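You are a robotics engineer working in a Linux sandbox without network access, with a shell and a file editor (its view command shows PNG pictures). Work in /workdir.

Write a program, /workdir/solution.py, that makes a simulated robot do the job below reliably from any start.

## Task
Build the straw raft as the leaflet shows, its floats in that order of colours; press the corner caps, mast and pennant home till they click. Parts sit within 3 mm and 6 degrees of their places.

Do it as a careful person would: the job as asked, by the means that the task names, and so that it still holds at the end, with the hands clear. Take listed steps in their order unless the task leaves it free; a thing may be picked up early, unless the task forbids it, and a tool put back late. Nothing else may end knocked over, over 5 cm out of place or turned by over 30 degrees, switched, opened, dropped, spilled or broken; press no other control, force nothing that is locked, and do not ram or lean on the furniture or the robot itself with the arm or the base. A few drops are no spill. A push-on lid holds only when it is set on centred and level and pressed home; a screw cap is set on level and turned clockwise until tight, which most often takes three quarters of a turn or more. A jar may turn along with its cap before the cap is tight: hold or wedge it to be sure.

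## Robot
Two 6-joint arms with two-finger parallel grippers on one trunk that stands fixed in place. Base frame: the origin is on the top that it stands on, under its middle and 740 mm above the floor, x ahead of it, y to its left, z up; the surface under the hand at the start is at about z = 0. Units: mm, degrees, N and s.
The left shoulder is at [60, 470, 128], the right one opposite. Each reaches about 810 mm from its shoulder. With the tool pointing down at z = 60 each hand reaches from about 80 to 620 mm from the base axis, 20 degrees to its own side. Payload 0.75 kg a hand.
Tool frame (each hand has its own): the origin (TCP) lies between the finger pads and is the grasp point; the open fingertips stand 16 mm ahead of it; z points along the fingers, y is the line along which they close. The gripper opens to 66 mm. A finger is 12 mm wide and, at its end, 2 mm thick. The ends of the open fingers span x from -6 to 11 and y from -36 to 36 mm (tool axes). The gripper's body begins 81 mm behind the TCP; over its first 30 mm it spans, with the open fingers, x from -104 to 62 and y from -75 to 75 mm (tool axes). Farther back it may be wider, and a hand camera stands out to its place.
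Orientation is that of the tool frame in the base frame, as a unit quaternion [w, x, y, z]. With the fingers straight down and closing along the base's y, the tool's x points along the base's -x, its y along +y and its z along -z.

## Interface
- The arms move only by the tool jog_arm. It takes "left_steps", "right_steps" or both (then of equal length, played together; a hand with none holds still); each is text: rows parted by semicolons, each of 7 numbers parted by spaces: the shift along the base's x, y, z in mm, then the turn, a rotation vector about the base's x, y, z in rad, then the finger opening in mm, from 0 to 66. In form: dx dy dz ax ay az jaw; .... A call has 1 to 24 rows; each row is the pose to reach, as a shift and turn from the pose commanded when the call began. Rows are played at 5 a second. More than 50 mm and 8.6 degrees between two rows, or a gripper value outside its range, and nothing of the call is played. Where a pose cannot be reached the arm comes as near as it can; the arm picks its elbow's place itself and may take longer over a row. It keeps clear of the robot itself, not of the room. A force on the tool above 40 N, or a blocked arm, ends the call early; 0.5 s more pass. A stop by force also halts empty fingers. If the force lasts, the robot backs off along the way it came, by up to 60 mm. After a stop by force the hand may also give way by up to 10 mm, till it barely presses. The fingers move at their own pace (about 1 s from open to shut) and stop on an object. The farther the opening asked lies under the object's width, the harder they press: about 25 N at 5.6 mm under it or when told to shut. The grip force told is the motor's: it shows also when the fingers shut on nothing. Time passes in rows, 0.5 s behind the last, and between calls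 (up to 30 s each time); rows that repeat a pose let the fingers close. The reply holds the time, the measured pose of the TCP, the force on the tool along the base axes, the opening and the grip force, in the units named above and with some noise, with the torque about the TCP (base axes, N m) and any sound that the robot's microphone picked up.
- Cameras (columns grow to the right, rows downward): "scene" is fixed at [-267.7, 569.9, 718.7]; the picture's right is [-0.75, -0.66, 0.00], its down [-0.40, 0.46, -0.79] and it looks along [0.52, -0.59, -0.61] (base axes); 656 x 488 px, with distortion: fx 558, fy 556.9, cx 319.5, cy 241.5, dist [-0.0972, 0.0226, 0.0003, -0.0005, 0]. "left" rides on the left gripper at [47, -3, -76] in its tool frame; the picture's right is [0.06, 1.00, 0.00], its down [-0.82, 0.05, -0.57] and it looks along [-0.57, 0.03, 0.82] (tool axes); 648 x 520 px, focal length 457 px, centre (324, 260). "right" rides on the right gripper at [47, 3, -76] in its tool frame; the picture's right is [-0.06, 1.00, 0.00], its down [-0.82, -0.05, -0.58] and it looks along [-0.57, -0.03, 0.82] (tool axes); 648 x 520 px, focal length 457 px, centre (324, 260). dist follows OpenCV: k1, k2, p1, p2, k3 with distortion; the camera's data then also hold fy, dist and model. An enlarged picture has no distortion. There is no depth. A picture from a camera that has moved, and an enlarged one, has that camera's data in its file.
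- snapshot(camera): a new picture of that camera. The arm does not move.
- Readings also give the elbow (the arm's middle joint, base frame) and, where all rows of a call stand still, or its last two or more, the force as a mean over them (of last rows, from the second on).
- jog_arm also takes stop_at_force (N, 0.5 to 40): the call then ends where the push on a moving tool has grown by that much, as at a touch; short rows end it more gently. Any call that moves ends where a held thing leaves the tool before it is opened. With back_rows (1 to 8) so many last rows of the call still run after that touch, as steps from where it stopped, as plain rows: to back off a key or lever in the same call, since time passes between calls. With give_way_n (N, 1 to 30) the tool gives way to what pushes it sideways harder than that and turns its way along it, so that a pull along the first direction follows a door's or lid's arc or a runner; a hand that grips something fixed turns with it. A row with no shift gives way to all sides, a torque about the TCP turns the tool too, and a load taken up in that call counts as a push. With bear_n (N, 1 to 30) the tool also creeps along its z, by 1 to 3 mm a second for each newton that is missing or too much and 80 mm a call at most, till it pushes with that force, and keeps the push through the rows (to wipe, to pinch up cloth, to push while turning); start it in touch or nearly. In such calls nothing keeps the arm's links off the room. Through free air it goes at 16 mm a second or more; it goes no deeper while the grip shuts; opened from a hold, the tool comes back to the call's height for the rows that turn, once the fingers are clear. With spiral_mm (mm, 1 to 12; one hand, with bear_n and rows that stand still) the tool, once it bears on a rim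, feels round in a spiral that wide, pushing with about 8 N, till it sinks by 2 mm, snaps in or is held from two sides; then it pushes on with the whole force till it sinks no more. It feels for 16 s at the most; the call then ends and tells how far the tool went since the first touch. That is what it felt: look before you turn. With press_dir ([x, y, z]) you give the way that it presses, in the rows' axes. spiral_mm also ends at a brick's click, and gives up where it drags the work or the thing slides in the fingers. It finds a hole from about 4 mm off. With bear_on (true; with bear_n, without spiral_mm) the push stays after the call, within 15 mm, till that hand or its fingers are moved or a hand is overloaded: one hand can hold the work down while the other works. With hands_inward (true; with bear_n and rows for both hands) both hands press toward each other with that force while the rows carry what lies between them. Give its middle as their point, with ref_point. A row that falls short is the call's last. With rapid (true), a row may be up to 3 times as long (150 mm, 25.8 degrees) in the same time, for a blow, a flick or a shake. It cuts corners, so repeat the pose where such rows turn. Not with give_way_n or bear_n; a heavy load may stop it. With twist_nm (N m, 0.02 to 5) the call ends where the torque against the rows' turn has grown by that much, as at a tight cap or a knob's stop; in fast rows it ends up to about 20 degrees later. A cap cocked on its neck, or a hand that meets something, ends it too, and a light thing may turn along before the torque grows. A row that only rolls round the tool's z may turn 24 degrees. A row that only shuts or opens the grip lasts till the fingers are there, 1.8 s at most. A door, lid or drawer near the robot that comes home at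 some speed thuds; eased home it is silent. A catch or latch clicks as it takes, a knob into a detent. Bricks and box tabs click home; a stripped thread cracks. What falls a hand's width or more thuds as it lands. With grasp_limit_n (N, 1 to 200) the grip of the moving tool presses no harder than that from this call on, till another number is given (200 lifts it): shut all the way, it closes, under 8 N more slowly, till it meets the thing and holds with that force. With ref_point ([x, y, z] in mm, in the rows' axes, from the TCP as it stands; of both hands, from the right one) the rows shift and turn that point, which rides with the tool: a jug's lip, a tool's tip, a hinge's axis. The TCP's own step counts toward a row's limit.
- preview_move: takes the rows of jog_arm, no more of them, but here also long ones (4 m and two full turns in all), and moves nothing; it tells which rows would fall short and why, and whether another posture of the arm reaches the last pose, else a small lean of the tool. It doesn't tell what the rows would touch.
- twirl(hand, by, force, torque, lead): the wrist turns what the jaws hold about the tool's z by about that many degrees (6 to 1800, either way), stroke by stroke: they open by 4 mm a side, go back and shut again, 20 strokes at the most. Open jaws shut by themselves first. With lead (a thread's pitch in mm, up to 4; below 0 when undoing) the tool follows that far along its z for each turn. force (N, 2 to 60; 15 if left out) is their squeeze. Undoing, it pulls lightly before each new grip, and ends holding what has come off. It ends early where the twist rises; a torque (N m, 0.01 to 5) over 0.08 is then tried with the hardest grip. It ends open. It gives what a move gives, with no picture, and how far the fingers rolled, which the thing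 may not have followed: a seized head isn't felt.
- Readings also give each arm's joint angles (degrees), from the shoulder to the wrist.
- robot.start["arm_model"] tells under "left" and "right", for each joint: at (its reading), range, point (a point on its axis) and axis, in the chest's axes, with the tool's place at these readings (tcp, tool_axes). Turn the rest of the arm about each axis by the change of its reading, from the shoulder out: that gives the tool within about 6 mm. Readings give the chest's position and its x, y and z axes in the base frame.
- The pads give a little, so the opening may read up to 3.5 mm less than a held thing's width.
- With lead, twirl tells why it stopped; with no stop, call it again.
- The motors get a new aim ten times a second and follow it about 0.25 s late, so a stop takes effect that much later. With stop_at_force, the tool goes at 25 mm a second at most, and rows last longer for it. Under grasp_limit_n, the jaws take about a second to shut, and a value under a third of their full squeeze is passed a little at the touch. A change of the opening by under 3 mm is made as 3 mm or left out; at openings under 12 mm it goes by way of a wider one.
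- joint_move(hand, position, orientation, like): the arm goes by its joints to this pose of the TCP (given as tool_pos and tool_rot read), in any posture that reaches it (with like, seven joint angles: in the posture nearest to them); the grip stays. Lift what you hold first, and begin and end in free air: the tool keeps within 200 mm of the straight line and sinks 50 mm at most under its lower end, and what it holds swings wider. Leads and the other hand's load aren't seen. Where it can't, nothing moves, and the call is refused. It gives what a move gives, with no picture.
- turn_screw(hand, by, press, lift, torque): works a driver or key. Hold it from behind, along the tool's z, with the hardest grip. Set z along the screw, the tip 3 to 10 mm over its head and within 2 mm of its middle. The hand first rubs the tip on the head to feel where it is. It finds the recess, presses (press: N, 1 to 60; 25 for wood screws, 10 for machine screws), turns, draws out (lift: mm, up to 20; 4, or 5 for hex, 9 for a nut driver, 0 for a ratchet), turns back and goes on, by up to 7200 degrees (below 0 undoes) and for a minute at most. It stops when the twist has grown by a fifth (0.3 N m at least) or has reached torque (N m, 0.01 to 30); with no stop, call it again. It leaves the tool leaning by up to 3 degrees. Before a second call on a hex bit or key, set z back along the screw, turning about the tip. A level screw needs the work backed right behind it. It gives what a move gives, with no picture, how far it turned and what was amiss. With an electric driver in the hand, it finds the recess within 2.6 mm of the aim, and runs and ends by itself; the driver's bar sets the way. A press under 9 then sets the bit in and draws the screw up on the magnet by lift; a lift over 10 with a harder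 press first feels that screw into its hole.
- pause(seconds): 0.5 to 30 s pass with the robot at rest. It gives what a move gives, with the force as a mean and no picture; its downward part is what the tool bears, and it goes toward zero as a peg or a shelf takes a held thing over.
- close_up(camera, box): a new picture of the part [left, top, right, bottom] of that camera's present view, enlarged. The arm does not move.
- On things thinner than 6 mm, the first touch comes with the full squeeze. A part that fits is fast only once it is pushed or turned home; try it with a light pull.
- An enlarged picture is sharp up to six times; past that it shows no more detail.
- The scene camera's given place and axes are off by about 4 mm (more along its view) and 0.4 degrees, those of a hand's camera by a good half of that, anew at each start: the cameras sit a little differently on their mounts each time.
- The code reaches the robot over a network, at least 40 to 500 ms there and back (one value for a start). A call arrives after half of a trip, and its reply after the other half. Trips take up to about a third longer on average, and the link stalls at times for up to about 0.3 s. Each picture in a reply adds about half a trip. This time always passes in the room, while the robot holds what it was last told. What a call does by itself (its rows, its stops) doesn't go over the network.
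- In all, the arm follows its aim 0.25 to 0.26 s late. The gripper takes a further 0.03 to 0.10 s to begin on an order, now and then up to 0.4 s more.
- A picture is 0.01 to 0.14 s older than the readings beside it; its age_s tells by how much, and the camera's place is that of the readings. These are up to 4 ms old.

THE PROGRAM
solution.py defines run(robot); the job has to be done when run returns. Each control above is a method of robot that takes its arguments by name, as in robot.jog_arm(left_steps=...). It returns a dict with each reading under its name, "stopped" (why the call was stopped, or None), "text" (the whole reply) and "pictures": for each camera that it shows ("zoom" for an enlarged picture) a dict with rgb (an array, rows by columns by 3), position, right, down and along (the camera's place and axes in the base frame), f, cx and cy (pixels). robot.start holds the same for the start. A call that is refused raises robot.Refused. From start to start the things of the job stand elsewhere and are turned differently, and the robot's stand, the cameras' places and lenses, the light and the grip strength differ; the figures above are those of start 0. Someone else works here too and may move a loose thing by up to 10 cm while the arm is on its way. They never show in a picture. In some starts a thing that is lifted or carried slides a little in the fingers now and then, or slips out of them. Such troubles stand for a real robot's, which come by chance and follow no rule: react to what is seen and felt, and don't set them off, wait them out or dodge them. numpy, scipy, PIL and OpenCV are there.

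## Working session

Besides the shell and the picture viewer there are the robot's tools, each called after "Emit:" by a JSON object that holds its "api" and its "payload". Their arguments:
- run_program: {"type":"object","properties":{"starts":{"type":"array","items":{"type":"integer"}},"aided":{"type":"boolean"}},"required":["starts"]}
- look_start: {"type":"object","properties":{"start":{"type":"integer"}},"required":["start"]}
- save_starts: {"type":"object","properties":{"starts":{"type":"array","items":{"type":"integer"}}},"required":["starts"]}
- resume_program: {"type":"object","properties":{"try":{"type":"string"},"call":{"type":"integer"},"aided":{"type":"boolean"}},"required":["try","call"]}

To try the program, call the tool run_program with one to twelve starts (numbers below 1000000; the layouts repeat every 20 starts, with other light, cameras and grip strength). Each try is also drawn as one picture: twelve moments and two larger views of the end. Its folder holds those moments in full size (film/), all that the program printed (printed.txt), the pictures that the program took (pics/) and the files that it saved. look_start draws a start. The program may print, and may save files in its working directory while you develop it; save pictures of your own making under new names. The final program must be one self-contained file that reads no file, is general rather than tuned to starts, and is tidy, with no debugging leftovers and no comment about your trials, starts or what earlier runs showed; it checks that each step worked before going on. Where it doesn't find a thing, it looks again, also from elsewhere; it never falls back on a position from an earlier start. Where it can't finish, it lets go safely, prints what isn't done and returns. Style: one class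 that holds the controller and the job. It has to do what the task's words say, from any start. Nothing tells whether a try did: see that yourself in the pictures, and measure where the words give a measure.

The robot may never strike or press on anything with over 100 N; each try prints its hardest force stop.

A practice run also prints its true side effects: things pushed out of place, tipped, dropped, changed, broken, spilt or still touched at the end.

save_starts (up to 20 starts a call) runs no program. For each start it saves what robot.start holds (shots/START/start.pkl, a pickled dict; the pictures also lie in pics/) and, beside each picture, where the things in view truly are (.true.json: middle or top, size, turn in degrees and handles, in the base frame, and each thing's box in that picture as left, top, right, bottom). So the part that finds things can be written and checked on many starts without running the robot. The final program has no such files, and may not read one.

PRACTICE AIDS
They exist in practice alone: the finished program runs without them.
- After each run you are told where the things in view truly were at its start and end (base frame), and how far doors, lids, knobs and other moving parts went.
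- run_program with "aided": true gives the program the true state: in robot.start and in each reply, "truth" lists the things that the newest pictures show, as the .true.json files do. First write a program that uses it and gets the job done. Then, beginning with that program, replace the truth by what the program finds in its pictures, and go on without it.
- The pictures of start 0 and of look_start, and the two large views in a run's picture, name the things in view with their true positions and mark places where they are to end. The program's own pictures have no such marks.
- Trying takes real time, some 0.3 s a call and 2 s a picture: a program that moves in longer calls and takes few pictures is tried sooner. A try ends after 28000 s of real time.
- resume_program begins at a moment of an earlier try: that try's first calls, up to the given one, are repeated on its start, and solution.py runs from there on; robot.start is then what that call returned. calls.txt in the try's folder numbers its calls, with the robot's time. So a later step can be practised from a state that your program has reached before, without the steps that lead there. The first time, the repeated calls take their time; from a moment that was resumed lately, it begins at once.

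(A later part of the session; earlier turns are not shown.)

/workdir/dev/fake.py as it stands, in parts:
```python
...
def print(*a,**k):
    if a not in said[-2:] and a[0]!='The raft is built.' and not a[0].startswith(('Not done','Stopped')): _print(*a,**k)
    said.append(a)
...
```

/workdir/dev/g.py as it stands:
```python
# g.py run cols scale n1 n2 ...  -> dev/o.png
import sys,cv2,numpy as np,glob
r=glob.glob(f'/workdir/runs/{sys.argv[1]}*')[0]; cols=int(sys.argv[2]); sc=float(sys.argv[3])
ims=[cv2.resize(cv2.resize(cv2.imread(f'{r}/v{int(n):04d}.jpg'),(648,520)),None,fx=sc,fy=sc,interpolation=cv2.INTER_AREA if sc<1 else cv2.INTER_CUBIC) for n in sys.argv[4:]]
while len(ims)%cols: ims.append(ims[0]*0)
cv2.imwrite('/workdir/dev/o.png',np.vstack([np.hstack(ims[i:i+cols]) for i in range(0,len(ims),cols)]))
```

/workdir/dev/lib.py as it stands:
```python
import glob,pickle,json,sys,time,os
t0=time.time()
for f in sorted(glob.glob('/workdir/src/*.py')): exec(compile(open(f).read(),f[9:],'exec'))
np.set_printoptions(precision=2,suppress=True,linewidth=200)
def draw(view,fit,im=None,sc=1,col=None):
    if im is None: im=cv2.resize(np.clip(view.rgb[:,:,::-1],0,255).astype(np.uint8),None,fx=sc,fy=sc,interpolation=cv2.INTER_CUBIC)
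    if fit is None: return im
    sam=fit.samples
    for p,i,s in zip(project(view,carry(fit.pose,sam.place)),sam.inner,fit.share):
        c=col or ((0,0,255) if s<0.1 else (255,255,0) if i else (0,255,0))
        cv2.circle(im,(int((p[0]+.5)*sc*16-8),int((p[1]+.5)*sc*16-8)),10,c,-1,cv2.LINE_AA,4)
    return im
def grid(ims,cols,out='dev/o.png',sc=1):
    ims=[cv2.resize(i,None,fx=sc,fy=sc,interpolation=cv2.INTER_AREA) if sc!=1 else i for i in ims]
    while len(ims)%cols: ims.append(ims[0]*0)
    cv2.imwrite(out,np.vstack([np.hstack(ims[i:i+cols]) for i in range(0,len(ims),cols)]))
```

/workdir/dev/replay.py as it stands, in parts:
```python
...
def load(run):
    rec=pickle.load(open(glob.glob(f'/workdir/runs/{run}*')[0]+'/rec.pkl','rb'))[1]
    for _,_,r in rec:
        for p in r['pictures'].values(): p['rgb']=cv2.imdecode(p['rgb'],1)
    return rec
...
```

View /workdir/runs/015_start27/film.png

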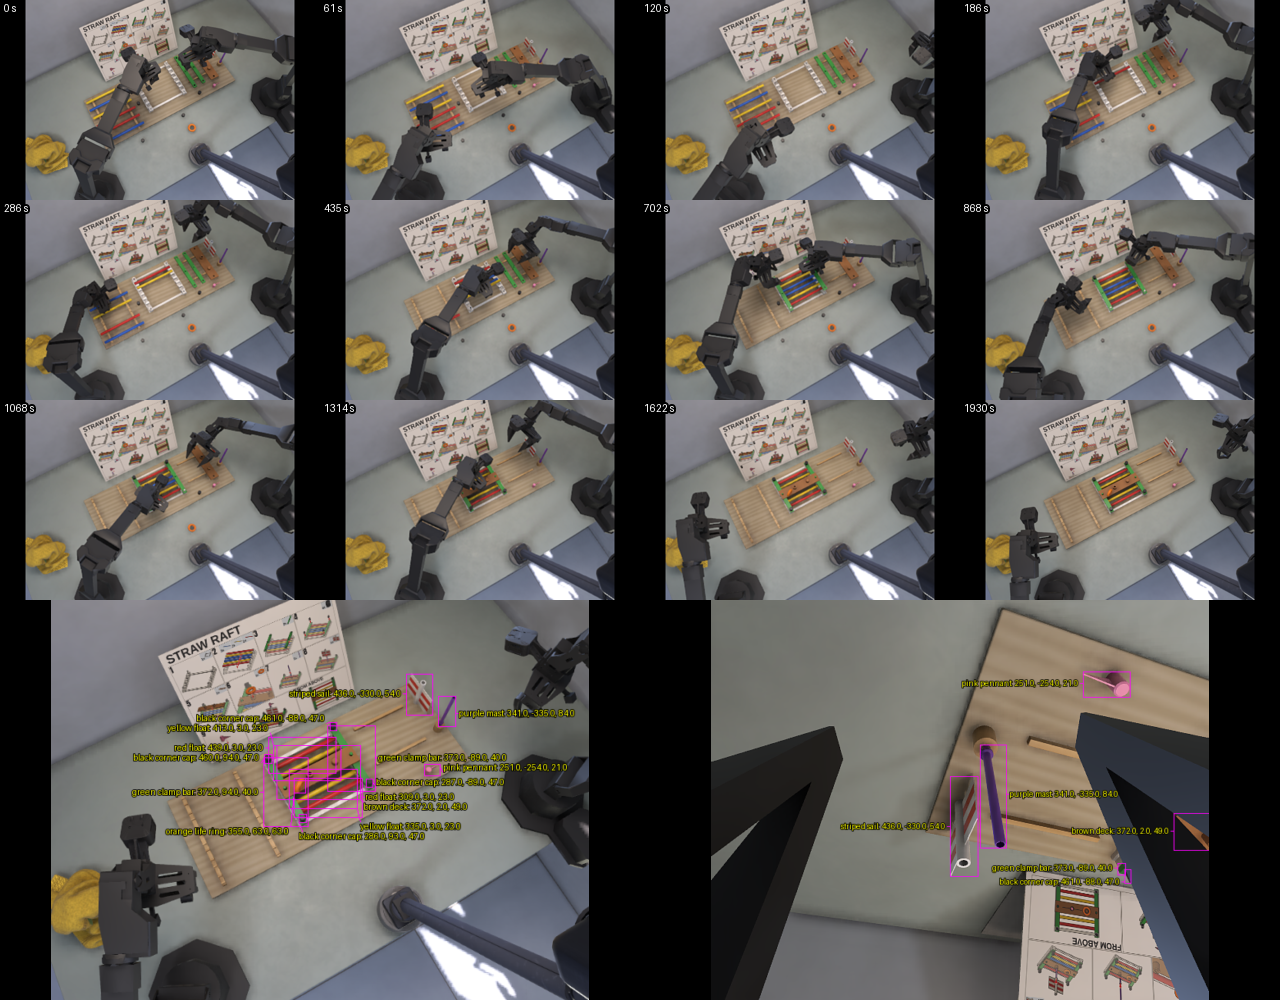

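```bash
cd /workdir && grep -v " see \|station<\|set_jaw<\|park<\|travel<\|inspect<\|let_go<" runs/015*/printed.txt | cut -c1-200 | awk '($2>750 && $2<1400) || $1=="Trying"' | head -110
```

```text
518   751 pick<504 left cap   tcp[355 126  76] lean10 w14.6 f[ 1 -1 -7]
527   766    ease 27: 42/4.7 38/2.1 38/3.1 29/1.6 29/1.6 27/0.8
534   774    ease 14: 27/1.3 25/0.8 22/0.5 21/1.4 17/0.6 16/1.3 11/1.2
538   778    ease 3: 11/1.2 11/0.7 8/0.7 6/0.2 4/0.4
540   780    ease 0: 4/0.4 2/0.5 1/0.7F15
542   786  press<540 left -> False  tcp[473  90  55] lean10 w13.9 f[-6  7  4]
547   792     misfit cap [ 0.1 -0.2  0.1] 0.8
547   792 insert<518 left cap cap   tcp[467  94 102] lean9 w66.0 f[ 7 -6  4]
547   792 ADVANCE cap
558   808    ease 0: 48/3.7 34/0.3 25/0.4 19/0.5 16/0.3 14/0.8 10/1.7 6/2.4 2/2.9 -0/1.0
560   812 pick<547 right cap   tcp[200 -26  66] lean10 w14.9 f[ 0  1 -6]
574   835    ease 27: 42/3.8 38/5.1 34/2.3 33/1.7 32/0.2 29/0.6 29/0.0 28/0.4 28/1.1 25/0.5
582   844    ease 14: 23/0.6 20/1.0 19/1.1 19/0.9 19/0.9 15/1.1 15/1.3 12/0.3
590   853    ease 3: 12/0.3 11/1.5s0.7 10/2.0s0.9F10 10/2.0s1.3F11 10/2.1s1.6F12 9/2.7s1.9F13 9/3.1s2.1F14 8/3.3s2.6F14 -1/1.7s1.8F11
590   853    ease 0: -1/1.7s1.8F11
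592   858  press<590 right -> False  tcp[470 -91  55] lean13 w13.9 f[-4 -3  4]
597   864     misfit cap [-0.7 -3.1 -0.2] 3.2
597   864 insert<560 right cap cap -> ERR the cap sits 3.2 mm and 3 degrees off  tcp[ 463 -103  104] lean11 w66.0 f[-3 -3 -2]
Trying again: the cap sits 3.2 mm and 3 degrees off.
597   864 ADVANCE cap
609   881    ease 0: 57/3.5s1.2 35/4.2 24/0.7 18/0.4 16/0.6 13/1.1 11/1.7 11/2.4 11/4.1 2/6.5 -3/5.8
612   887 pick<597 right cap -> ERR the cap was not gripped  tcp[ 450 -106  109] lean19 w66.0 f[2 2 2]
Trying again: the cap was not gripped.
612   887 ADVANCE cap
624   901    ease 0: 56/5.1s2.1 34/4.1 24/1.4 19/1.1 16/0.7 14/0.4 11/0.3 11/1.3 11/3.5 4/4.7 -1/5.3
627   906 pick<612 right cap -> ERR the cap was not gripped  tcp[ 450 -103  115] lean19 w66.0 f[5 5 2]
Trying again: the cap was not gripped.
627   906 ADVANCE cap
639   920    ease 0: 55/1.1 50/4.6 34/0.4 23/2.0 16/3.9 14/3.7 11/1.5 9/0.5 6/1.1 3/1.1 -0/2.4
641   924 pick<627 right cap   tcp[469 -92 103] lean20 w14.6 f[ 0  0 -6]
657   942    ease 27: 50/3.4 46/1.7 46/0.7 44/1.4 41/1.3 41/1.2 41/0.8 41/1.1 39/1.0 36/1.7 34/1.2 32/0.6 30/0.5s0.6 26/0.9
662   947    ease 14: 26/1.1 23/1.1 21/0.4 17/1.5 14/1.5
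673   960    ease 14: 45/1.7 43/2.5s0.7 35/3.0 30/0.2 28/0.4 26/0.9 24/1.0 21/0.7 18/0.7 16/0.8 13/0.7
677   964    ease 3: 13/0.7 11/0.9 9/0.7 9/0.3 4/0.3
681   969    ease 0: 4/0.3 1/0.2F9 1/0.9F12 1/2.4F16 1/3.0F18
683   974  press<681 right -> False  tcp[469 -92  56] lean21 w14.6 f[0 0 4]
688   980     misfit cap [ 0.1 -0.7 -0.3] 0.6
688   980 insert<641 right cap cap   tcp[ 452 -103  105] lean20 w65.7 f[3 3 1]
688   980 ADVANCE cap
701   998    ease 0: 67/3.1s1.2 42/3.2 29/0.1 22/0.5 17/1.1 15/0.5 12/1.0 10/0.3 8/0.2 5/0.8 2/0.5 -1/0.2
705  1006 pick<688 left cap -> ERR the cap was not gripped  tcp[188 189  79] lean0 w66.0 f[0 1 0]
Trying again: the cap was not gripped.
705  1006 ADVANCE cap
707  1008    MISS l707 cap n91 m0.00
707  1008 pick<705 left cap -> ERR the cap is no longer where it was  tcp[189 193  79] lean0 w66.0 f[ 2 -7 -4]
Trying again: the cap is no longer where it was.
707  1008 ADVANCE cap
710  1012 FOUND cap [128.  129.9   8.6] x[ 0.8  0.6 -0. ] z[ 0. -0.  1.]
724  1034    ease 0: 56/7.8s0.7 36/1.1 27/0.9 20/1.6 15/0.4 13/0.5 9/0.8 7/1.0 4/0.7 2/0.7 1/0.9
726  1038 pick<712 left cap   tcp[129 124  66] lean0 w14.9 f[ 0 -2 -6]
735  1051    ease 27: 40/3.9 37/2.6 33/2.4 32/2.5 30/1.8 28/1.5
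742  1058    ease 14: 28/1.2 25/1.2 23/0.7 21/0.6 18/0.6 16/0.5 14/1.3
746  1063    ease 3: 14/1.3 11/1.3 8/0.3 6/0.4 2/0.5
748  1065    ease 0: 2/0.5 1/0.3F12 1/0.5F17
750  1071  press<748 left -> False  tcp[299  87  54] lean1 w13.9 f[-2  4  6]
755  1077     misfit cap [-0.2 -0.   0.1] 1.1
755  1077 insert<726 left cap cap   tcp[301  86 107] lean0 w66.0 f[0 0 0]
755  1077 ADVANCE cap
769  1099    ease 0: 55/0.8 46/0.5 31/0.6s0.6 21/2.3 17/0.8 15/1.2 12/0.7 9/0.4 7/0.4 4/0.4 1/1.0 -2/1.0
771  1103 pick<755 right cap   tcp[ 261 -154   72] lean1 w14.6 f[ 0  0 -6]
782  1118    ease 27: 41/3.0 39/0.5 37/1.3 36/1.6 34/0.3 31/0.8 28/0.6 26/0.5
788  1125    ease 14: 26/0.2 24/0.1 21/0.7 19/0.4 17/0.4 14/0.9
792  1129    ease 3: 14/0.9 10/0.5 8/0.2 5/0.4 3/0.6
794  1132    ease 0: 3/0.6 1/0.7F11 1/0.8F16
796  1137  press<794 right -> False  tcp[296 -85  54] lean0 w13.9 f[-1  0  6]
801  1143     misfit cap [ 1.3  1.9 -4.7] 2.7
801  1143 insert<771 right cap cap -> ERR the cap sits 5.3 mm and 3 degrees off  tcp[296 -82 108] lean1 w66.0 f[-4 -6 -2]
Trying again: the cap sits 5.3 mm and 3 degrees off.
801  1143 ADVANCE cap
814  1160    ease 0: 55/1.2 48/1.8 34/0.5 25/1.0 19/1.0 15/0.7 12/0.3 10/0.7 7/0.5 5/0.7 2/0.5 -1/0.1
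816  1164 pick<801 right cap   tcp[295 -84  95] lean4 w14.6 f[ 1  2 -9]
818  1165    MISS l818 frame n313 m0.40
819  1165    MISS r819 frame None
831  1181    ease 27: 52/4.2s11.5 50/2.5 48/1.7 47/1.3 44/0.9 43/1.4 40/0.6 38/0.1s0.7 33/0.8 31/1.3 30/0.7 29/2.7 27/2.2
832  1181    MISS l832 frame n334 m0.30
837  1188    ease 14: 27/2.4 24/1.1 23/0.9 22/0.6 17/0.8 14/0.2
843  1195    ease 3: 14/0.2 12/0.3 11/0.4 9/0.3 7/0.3 4/0.2 1/0.7
844  1196    ease 0: 1/0.7 0/0.7F14
846  1202  press<844 right -> False  tcp[294 -87  55] lean14 w13.9 f[-3 -4  6]
851  1208     misfit cap [ 0.  -1.9  0.6] 0.1
851  1208 insert<816 right cap cap   tcp[289 -97 110] lean14 w66.0 f[-1 -1  0]
851  1208 ADVANCE deck
863  1227    ease 0: 61/3.3 38/5.5 28/1.4 20/0.7 15/0.4 13/0.4 10/0.5 7/1.4 5/0.2 3/0.9 0/0.7
865  1231 pick<851 right deck   tcp[ 337 -266   77] lean50 w44.6 f[ 1 -1 -7]
872  1245    ease 28: 38/1.7 31/2.4s0.9 27/1.0s1.0
878  1251    ease 15: 27/0.4s0.7 25/1.7 22/1.6 20/1.2s0.7 16/1.9 11/1.8
885  1260    ease 15: 41/1.0 43/2.6 42/1.9s0.6 24/2.1s0.6 21/0.6 19/0.6 15/0.9
890  1265    ease 4: 15/0.9 12/1.3s0.6 10/0.3s0.8 9/0.4s0.8 9/0.5s0.6 4/0.1s0.7
892  1267    ease 0: 4/0.1s0.7 1/0.4 -0/0.6s0.7
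897  1273     misfit deck [-0.6  0.4  0.2] 0.6
897  1273 insert<865 right deck deck   tcp[381 -89  92] lean50 w65.7 f[-4 -2  0]
897  1273 ADVANCE ring
909  1291    ease 0: 57/9.0s1.4 36/3.3 26/1.2 22/1.3 17/1.6 14/0.9 11/1.2 8/1.3 5/0.8 2/0.8 -1/0.8
911  1295 pick<897 left ring   tcp[131 -36  54] lean1 w37.8 f[ 1 -2 -7]
916  1307    MISS l916 frame n176 m0.40
923  1316    ease 32: 50/3.4 45/5.4 42/2.6 40/2.1 36/0.6 34/0.4 33/0.7 31/0.9
927  1320    ease 19: 31/1.0 29/1.3 24/0.4 19/1.6
940  1336    ease 19: 41/1.4 42/0.9 43/2.3 35/0.6 34/1.0 28/0.8 27/0.5 25/0.6 25/0.6 24/0.7 22/0.4 20/0.6 18/0.4
946  1342    ease 8: 18/0.4 16/0.6 15/0.3 14/0.3 12/0.3s0.6 10/0.3s0.7 8/0.5s0.8
952  1349    ease 0: 8/0.5s0.8 8/0.7s1.0F11 8/0.9s1.3F15 8/1.3s1.7F17 5/2.3s2.2F17 4/3.0s2.7F18 0/3.1s2.9F20
957  1354     misfit ring [0.5 1.2 8.4] 23.9
957  1354 insert<911 left ring ring -> ERR the ring sits 8.5 mm and 24 degrees off  tcp[375  49  84] lean0 w66.0 f[ 2 -4  1]
Trying again: the ring sits 8.5 mm and 24 degrees off.
957  1354 ADVANCE ring
968  1370    ease 0: 57/3.2 37/3.5 27/2.5 21/1.2 16/1.8 12/1.2 9/1.8 5/1.9 2/0.7 -1/0.3
970  1373 pick<957 left ring   tcp[381  47 109] lean14 w37.5 f[ 1 -2 -7]
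Trying again: the ring sits 8.2 mm and 34 degrees off.
Trying again: the ring slipped out of the left hand.
Trying again: the ring is no longer where it was.
Trying again: the ring is no longer where it was.
```

```bash
cd /workdir && awk '$1>=911 && $1<=957' runs/015*/printed.txt | grep " see \|MISS" | cut -c1-170; ls runs/015*/v09[1-5]*; cat > dev/txt.py <<'EOF'
import pickle,sys,glob
R,rec=pickle.load(open(glob.glob(f'/workdir/runs/{sys.argv[1]}*')[0]+'/rec.pkl','rb')); o=int(R[-8:-4]) if R else 0
for n in map(int,sys.argv[2:]):
    name,k,r=rec[n-o]; print(n,name,{a:(b if not isinstance(b,str) else b[-60:]) for a,b in k.items()})
    print('\n'.join('   '+l[:400] for l in r['text'].split('\n') if not l.startswith(('left_','right_','chest','t:'))), {a:r[a] for a in r if a.endswith(('force','tool_pos')) and a[:4] in ''.join(k)})
EOF
python3 dev/txt.py 015 540 541 542 591; python3 - <<'EOF'
import pickle,glob,collections,re
rec=pickle.load(open(glob.glob('/workdir/runs/015*')[0]+'/rec.pkl','rb'))[1]
c=collections.defaultdict(list)
for n,(name,k,r) in enumerate(rec):
    for l in r['text'].split('\n'):
        if not l.startswith(('left_','right_','chest','t:')): c[re.sub(r'[-\d.]+','#',l)[:150]].append(n)
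for l,ns in c.items(): print(len(ns),ns[:8],l)
print(rec[541][2].keys())
EOF
```

```text
915  1307    see r915 frame n382 m0.65 d[ 0.2 -0.2 -0.1][-0. -0.  0.] sd0.8>[0.1 0.4 0.2][0.1 0.1 0.1]
915  1307    see r915 deck n358 m0.99 d[ 0.3 -0.1 -0.1][-0.1 -0.1 -0. ] sd0.5>[0.3 0.1 0.3][0.4 0.1 0.1]
915  1307    see r915 ring n74 m0.98 d[-0.3  0.1  0.2][ 0.1 -0.1  0. ] sd1.2>[0.8 0.7 0.5][0.5 0.5 0. ]
916  1307    MISS l916 frame n176 m0.40
916  1307    see l916 deck n187 m0.99 d[-0.4  0.3 -0.3][0.1 0.2 0. ] sd0.5>[0.3 0.1 0.3][0.3 0.1 0. ]
916  1307    see l916 ring n90 m0.90 d[ 0.4 -0.3 -0.3][ 0.3  0.1 -0. ] sd0.8>[0.1 0.  0.1][0.4 0.3 0. ]
924  1316    see r924 frame n374 m0.68 d[-0.1 -0.1  0.1][0. 0. 0.] sd0.7>[0.1 0.5 0.2][0.1 0.1 0.1]
924  1316    see r924 deck n308 m1.00 d[-0.2 -0.1  0. ][-0.  -0.1 -0.1] sd0.6>[0.3 0.1 0.3][0.3 0.2 0.1]
924  1316    see r924 ring n78 m0.97 d[-0.   0.  -0.1][-0.3 -0.1  0. ] sd0.6>[0.4 0.3 0.3][0.4 0.4 0. ]
956  1354     see r956 frame n373 m0.66 d[-0.5 -0.   0. ][ 0. -0.  0.] sd0.7>[0.1 0.5 0.2][0.1 0.1 0.1]
956  1354     see r956 deck n325 m0.98 d[ 0.8 -1.2  0.1][ 0.  -0.1 -0.6] sd0.6>[0.3 0.1 0.3][0.3 0.1 0.1]
956  1354     see r956 ring n70 m0.81 d[-1.9 -2.7 10.4][-12.3 -14.8   0. ] sd5.0>[3.3 2.5 0.7][0.7 0.9 0. ]
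957  1354     see l957 frame n199 m0.65 d[0.  0.6 0.1][-0.1 -0.   0.3] sd0.8>[0.1 0.2 0.1][0.1 0.1 0.1]
957  1354     see l957 deck n283 m1.00 d[ 0.2 -0.4 -0. ][ 0.1  0.2 -0.1] sd0.4>[0.2 0.1 0.2][0.3 0.1 0. ]
957  1354     see l957 ring n96 m0.86 d[-2.5  1.9 -1.1][-0.6 -1.1  0. ] sd3.3>[0.  0.1 0.2][0.6 0.8 0. ]
runs/015_start27/v0915.jpg
runs/015_start27/v0916.jpg
runs/015_start27/v0924.jpg
runs/015_start27/v0956.jpg
runs/015_start27/v0957.jpg
runs/015_start27/v0959.jpg
540 jog_arm {'left_steps': '-0.10270 0.09535 -3.99973 0.00000 0.00000 0.00000 0.00000'}
   left joints allow a turn about the tool's z of: [170.0, -170.0] {'left_tool_pos': [468.3, 94.5, 58.8], 'left_force': [1.2, -1.1, 15.1], 'left_grip_force': 30.9}
541 jog_arm {'left_steps': '000; 0.00000 0.00000 0.00000 0.00000 0.00000 0.00000 0.00000', 'bear_n': 28, 'press_dir': [0, 0, -1]}
   left joints allow a turn about the tool's z of: [170.0, -170.0]
   heard: snap {'left_tool_pos': [471.7, 91.5, 53.0], 'left_force': [-2.7, 3.0, 31.2], 'left_mean force': [-3.11, 3.39, 26.24], 'left_grip_force': 31.0}
542 jog_arm {'left_steps': '000; 0.00000 0.00000 0.00000 0.00000 0.00000 0.00000 0.00000', 'bear_n': 1, 'press_dir': [0, 0, -1]}
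   left joints allow a turn about the tool's z of: [170.0, -170.0] {'left_tool_pos': [470.5, 92.7, 53.2], 'left_force': [-6.2, 7.0, 4.0], 'left_mean force': [-5.78, 5.73, 8.11], 'left_grip_force': 30.9}
591 jog_arm {'right_steps': '000; 0.00000 0.00000 0.00000 0.00000 0.00000 0.00000 0.00000', 'bear_n': 28, 'press_dir': [0, 0, -1]}
   right joints allow a turn about the tool's z of: [180.0, -170.0] {'right_tool_pos': [473.4, -94.3, 52.9], 'right_force': [0.5, 1.1, 32.8], 'right_mean force': [0.69, 1.23, 25.59], 'right_grip_force': 30.6}
394 [1, 12, 14, 16, 23, 25, 27, 29] right joints allow a turn about the tool's z of: [#, #]
636 [2, 6, 9, 11, 18, 21, 39, 45] left joints allow a turn about the tool's z of: [#, #]
250 [3, 7, 10, 13, 15, 17, 19, 22] taken
5 [4, 5, 8, 20, 710] # times; it has an f, cx and cy of its own
4 [541, 682, 749, 795] heard: snap
dict_keys(['stopped', 'text', 't', 'left_tool_pos', 'left_tool_rot', 'left_force', 'left_mean force', 'left_torque', 'left_gripper_width', 'left_grip_force', 'left_joint angles', 'left_elbow', 'right_tool_pos', 'right_tool_rot', 'right_force', 'right_mean force', 'right_torque', 'right_gripper_width', 'right_grip_force', 'right_joint angles', 'right_elbow', "left joints allow a turn about the tool's z of", 'chest position', 'chest axes', 'heard', 'pictures'])
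```

```bash
cd /workdir && python3 dev/g.py 015 2 1 924 916 956 957
```

```text
(no output)
```

View /workdir/dev/o.png

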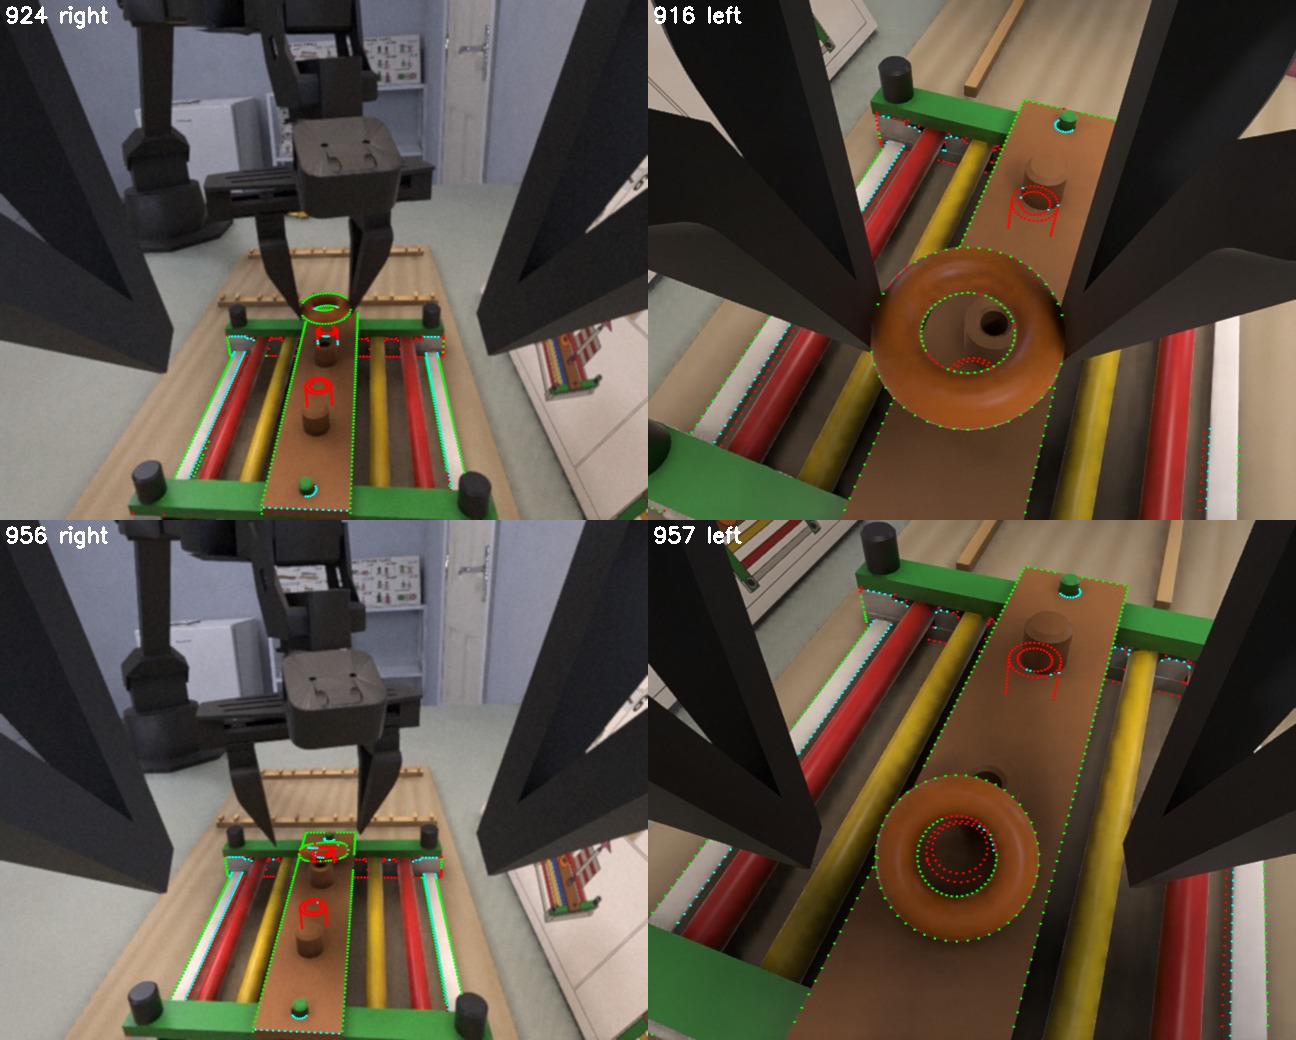

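```bash
cd /workdir && awk '($1>=565 && $1<=597)|| ($1>=797&&$1<=801)' runs/015*/printed.txt | grep " see \|MISS" | cut -c1-150; cat > dev/tr.py <<'EOF'
import pickle,sys,glob
R,rec=pickle.load(open(glob.glob(f'/workdir/runs/{sys.argv[1]}*')[0]+'/rec.pkl','rb')); o=int(R[-8:-4]) if R else 0
for a in sys.argv[2:]:
    a,b=map(int,a.split('-'))
    for n in range(a,b+1):
        name,k,r=rec[n-o]
        for h in('left','right'):
            if h+'_steps' in k:
                rows=k[h+'_steps'].split(';'); l=[round(float(x),1) for x in rows[-1].split()]
                print(n,h[0],len(rows),l[:3],'rot' if any(float(x) for x in rows[-1].split()[3:6]) else '',{a:b for a,b in k.items() if 'steps' not in a} or '',r[h+'_tool_pos'],r[h+'_force'],r[h+'_gripper_width'],r.get('heard') or '')
EOF
python3 dev/tr.py 015 587-592 680-683 793-796; python3 dev/g.py 015 2 1 596 597 800 801
```

```text
565   824    see r565 cap n56 m0.88 d[-0.1 -0.  -0.4][-0.   0.1 -0. ] sd0.6>[0.2 0.1 0.3][0.3 0.3 0. ]
575   835    see l575 frame n399 m0.63 d[-0.4  0.3 -0.1][ 0.  0. -0.] sd0.7>[0.1 0.2 0.1][0.1 0.1 0.1]
575   835    see l575 cap n27 m0.96 d[-1.  -0.3 -1.4][-0.3  0.5  0. ] sd0.6>[0.2 0.4 0.2][0.6 0.8 0. ]
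596   864     see l596 frame n404 m0.54 d[-0.5  0.4  0.1][-0.1  0.1 -1. ] sd0.6>[0.1 0.3 0.1][0.1 0.1 0.1]
596   864     see l596 cap n51 m0.73 d[-2.1 -2.8  6.7][10.   2.8 -0. ] sd5.2>[0.3 4.8 0.5][1.9 2.3 0. ]
597   864     see r597 cap n93 m0.64 d[0.2 1.9 0.6][-7.9 -0.4 -0. ] sd4.8>[0.2 0.1 0.4][0.5 0.8 0. ]
800  1143     see l800 frame n379 m0.55 d[-1.  -0.4 -0.1][ 0.  -0.  -0.1] sd0.7>[0.1 0.4 0.1][0.1 0.1 0.1]
800  1143     see l800 cap n72 m0.51 d[ 0.1 -1.   0.6][ 0.6 -0.4 -0. ] sd1.3>[1.1 0.4 0.8][1.3 1.6 0. ]
801  1143     see r801 frame n431 m0.77 d[-0.2 -0.9 -0.3][0.  0.1 0.1] sd0.8>[0.1 0.1 0.2][0.1 0.1 0.1]
801  1143     see r801 cap n76 m0.97 d[ 0.6  0.5 -0. ][ 1.   2.2 -0. ] sd1.1>[0.1 0.1 0.4][0.8 0.9 0. ]
587 r 1 [-0.1, -0.8, -2.5]   [471.2, -92.4, 69.9] [8.4, 8.8, 12.6] 14.9 
588 r 1 [-0.4, -1.0, -2.5]   [471.6, -92.2, 69.6] [8.5, 9.6, 13.8] 14.9 
589 r 1 [-0.6, -1.1, -2.5]   [471.8, -92.4, 69.1] [8.7, 9.7, 14.4] 14.9 
590 r 1 [-0.7, -1.1, -2.5]   [470.3, -96.6, 60.2] [9.7, 9.0, 11.0] 14.9 
591 r 12 [0.0, 0.0, 0.0]  {'bear_n': 28, 'press_dir': [0, 0, -1]} [473.4, -94.3, 52.9] [0.5, 1.1, 32.8] 13.9 
592 r 8 [0.0, 0.0, 0.0]  {'bear_n': 1, 'press_dir': [0, 0, -1]} [470.0, -97.6, 53.2] [-4.2, -2.8, 4.5] 13.9 
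680 r 1 [-0.3, -0.2, -4.0]   [468.1, -99.5, 57.3] [-2.2, -1.7, 16.0] 14.6 
681 r 1 [-0.7, -0.6, -4.0]   [468.6, -99.3, 57.0] [-1.9, -2.0, 18.3] 14.6 
682 r 12 [0.0, 0.0, 0.0]  {'bear_n': 28, 'press_dir': [0, 0, -1]} [471.3, -97.1, 52.6] [-5.5, -6.0, 29.5] 14.6 snap
683 r 8 [0.0, 0.0, 0.0]  {'bear_n': 1, 'press_dir': [0, 0, -1]} [469.4, -98.4, 52.8] [0.4, 0.4, 3.8] 14.6 
793 r 1 [-0.1, -0.1, -4.0]   [297.4, -93.8, 59.2] [1.4, 1.3, 10.6] 14.6 
794 r 1 [-0.1, -0.2, -4.0]   [297.6, -93.8, 59.0] [2.1, 2.5, 16.5] 14.6 
795 r 12 [0.0, 0.0, 0.0]  {'bear_n': 28, 'press_dir': [0, 0, -1]} [299.0, -91.7, 52.6] [-1.9, -2.3, 31.1] 13.9 snap
796 r 8 [0.0, 0.0, 0.0]  {'bear_n': 1, 'press_dir': [0, 0, -1]} [297.9, -93.5, 52.6] [-0.8, -0.5, 6.1] 13.9 
```

View /workdir/dev/o.png

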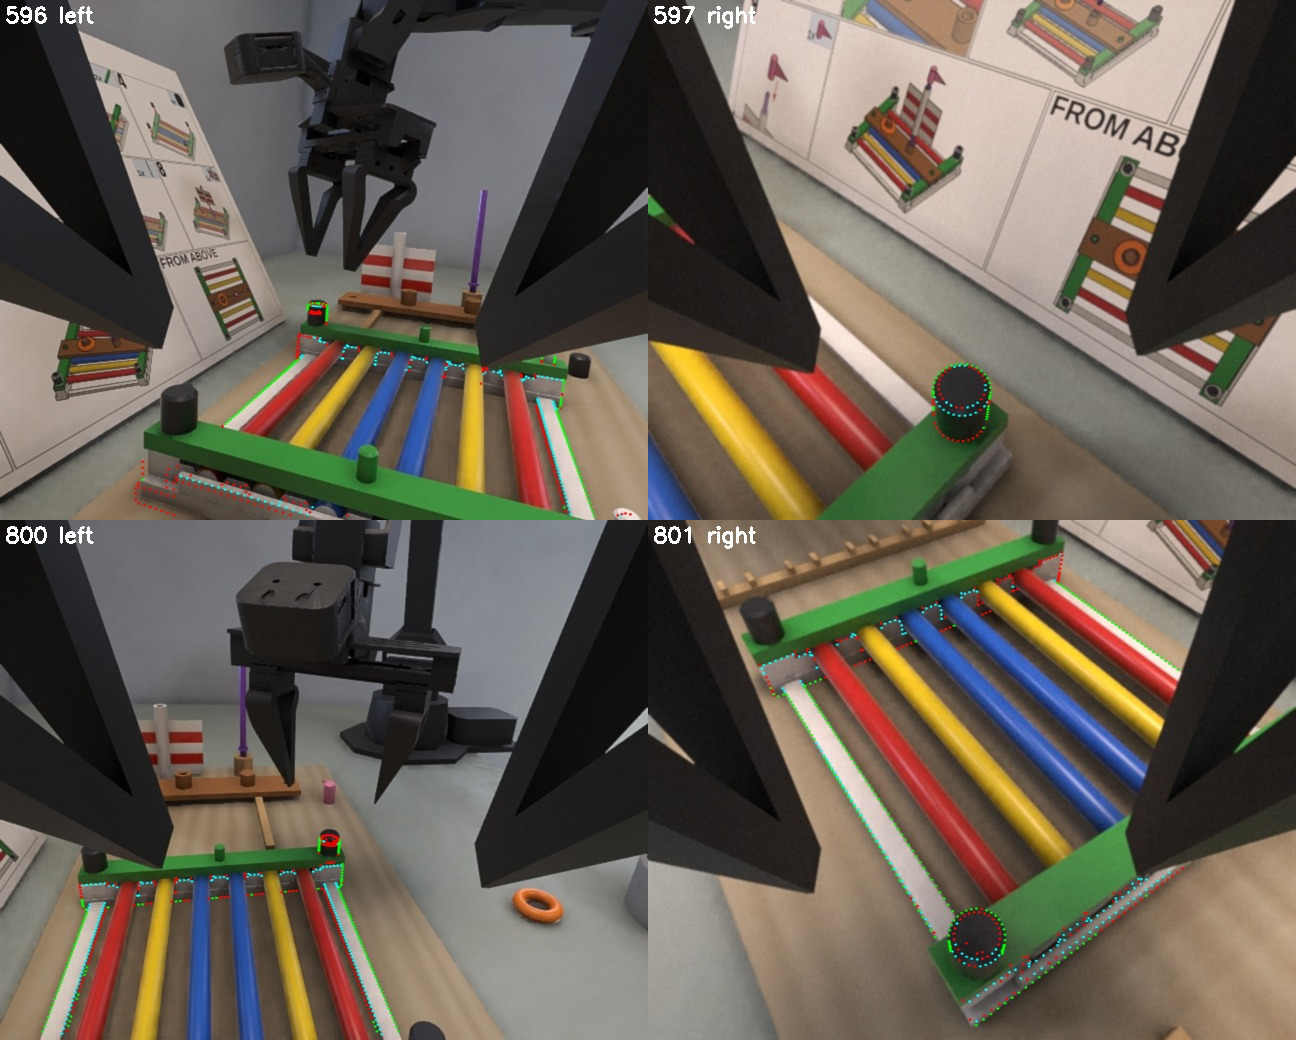

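```bash
cd /workdir && python3 dev/tr.py 015 604-610 619-625 | cut -c1-120; awk '($1>=597 && $1<=630)' runs/015*/printed.txt | grep " see \|MISS" | cut -c1-150; python3 dev/cmd.py 015 r 603 609 | cut -c1-170 | tail -8
```

```text
604 r 1 [0.8, 0.1, -2.4]   [464.0, -102.8, 71.7] [-9.1, -8.3, 0.0] 27.9 
605 r 1 [0.5, -0.3, -2.6]   [465.8, -103.5, 70.4] [-7.6, -6.9, 1.2] 27.9 
606 r 1 [-2.1, 2.2, -2.7]   [466.4, -102.9, 70.5] [-4.0, -4.8, 2.8] 27.9 
607 r 1 [-1.0, 0.0, -2.9]   [467.3, -101.1, 70.4] [2.5, 1.6, 4.0] 27.9 
608 r 1 [-1.6, -6.5, -8.6] rot  [462.1, -105.8, 59.1] [0.5, -0.1, 0.8] 27.9 
609 r 1 [4.2, 3.5, -0.7]   [464.4, -104.5, 54.3] [-10.4, -8.3, -0.9] 27.9 
610 r 2 [0.0, 0.0, 0.0]   [464.6, -104.4, 54.0] [-9.6, -9.8, -0.9] 27.9 
619 r 1 [0.5, 0.9, -2.3]   [463.4, -103.8, 72.7] [-7.4, -9.6, 0.5] 27.9 
620 r 1 [0.6, 0.6, -2.4]   [464.2, -103.1, 70.6] [-8.8, -9.1, 0.4] 27.9 
621 r 1 [0.5, 0.4, -2.4]   [464.8, -102.2, 70.5] [-2.8, -4.0, 1.2] 27.9 
622 r 1 [1.7, -2.0, -2.7]   [466.2, -100.6, 70.8] [2.3, 2.3, 4.1] 27.9 
623 r 1 [-3.2, -4.0, -8.3] rot  [462.4, -104.7, 62.3] [-0.4, 0.6, 2.2] 27.9 
624 r 1 [3.4, 2.3, -1.2]   [463.5, -104.3, 57.7] [-9.9, -9.5, -1.0] 27.9 
625 r 2 [0.0, 0.0, 0.0]   [463.8, -104.0, 57.9] [-9.6, -8.5, -0.8] 27.9 
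597   864     see r597 cap n93 m0.64 d[0.2 1.9 0.6][-7.9 -0.4 -0. ] sd4.8>[0.2 0.1 0.4][0.5 0.8 0. ]
599   868    see r599 cap n91 m0.69 d[-0.2 -0.5  0.3][-1.8  0.5  0. ] sd0.9>[0.4 0.1 0.6][0.5 0.6 0. ]
614   889    see r614 cap n94 m0.77 d[-0.2 -0.5  0.5][-2.6 -0.4  0. ] sd3.2>[0.6 0.2 0.8][0.5 0.7 0. ]
629   908    see r629 cap n94 m0.75 d[0.1 0.2 0.3][ 0.2 -0.3 -0. ] sd3.2>[0.6 0.3 0.9][0.5 0.7 0. ]
603 1 dcmd  -0.32   0.36  -0.04 | dq  -0.04   0.23  -0.07 | c-q   0.01   0.38  -2.04  -0.88   0.87   0.25
604 1 dcmd  -0.06   0.27   0.02 | dq   0.03   0.51  -0.37 | c-q  -0.07   0.14  -1.65  -0.76   0.65   0.23
605 1 dcmd  -0.07   0.19   0.19 | dq  -0.18   0.19  -0.03 | c-q   0.04   0.15  -1.43  -0.74   0.53   0.36
606 1 dcmd   0.35   0.17   0.26 | dq   0.01   0.01   0.01 | c-q   0.38   0.30  -1.19  -0.85   0.42   0.66
607 1 dcmd   0.08   0.05   0.50 | dq   0.05   0.04   0.07 | c-q   0.41   0.32  -0.76  -0.96   0.57   0.67
608 1 dcmd  -0.46   0.15   1.23 | dq  -0.05   0.06   1.94 | c-q   0.00   0.40  -1.47  -0.86   1.20   0.35
609 1 dcmd  -0.04   1.10  -1.76 | dq  -0.12   1.09  -1.01 | c-q   0.08   0.41  -2.22  -1.00   1.48   0.42
```

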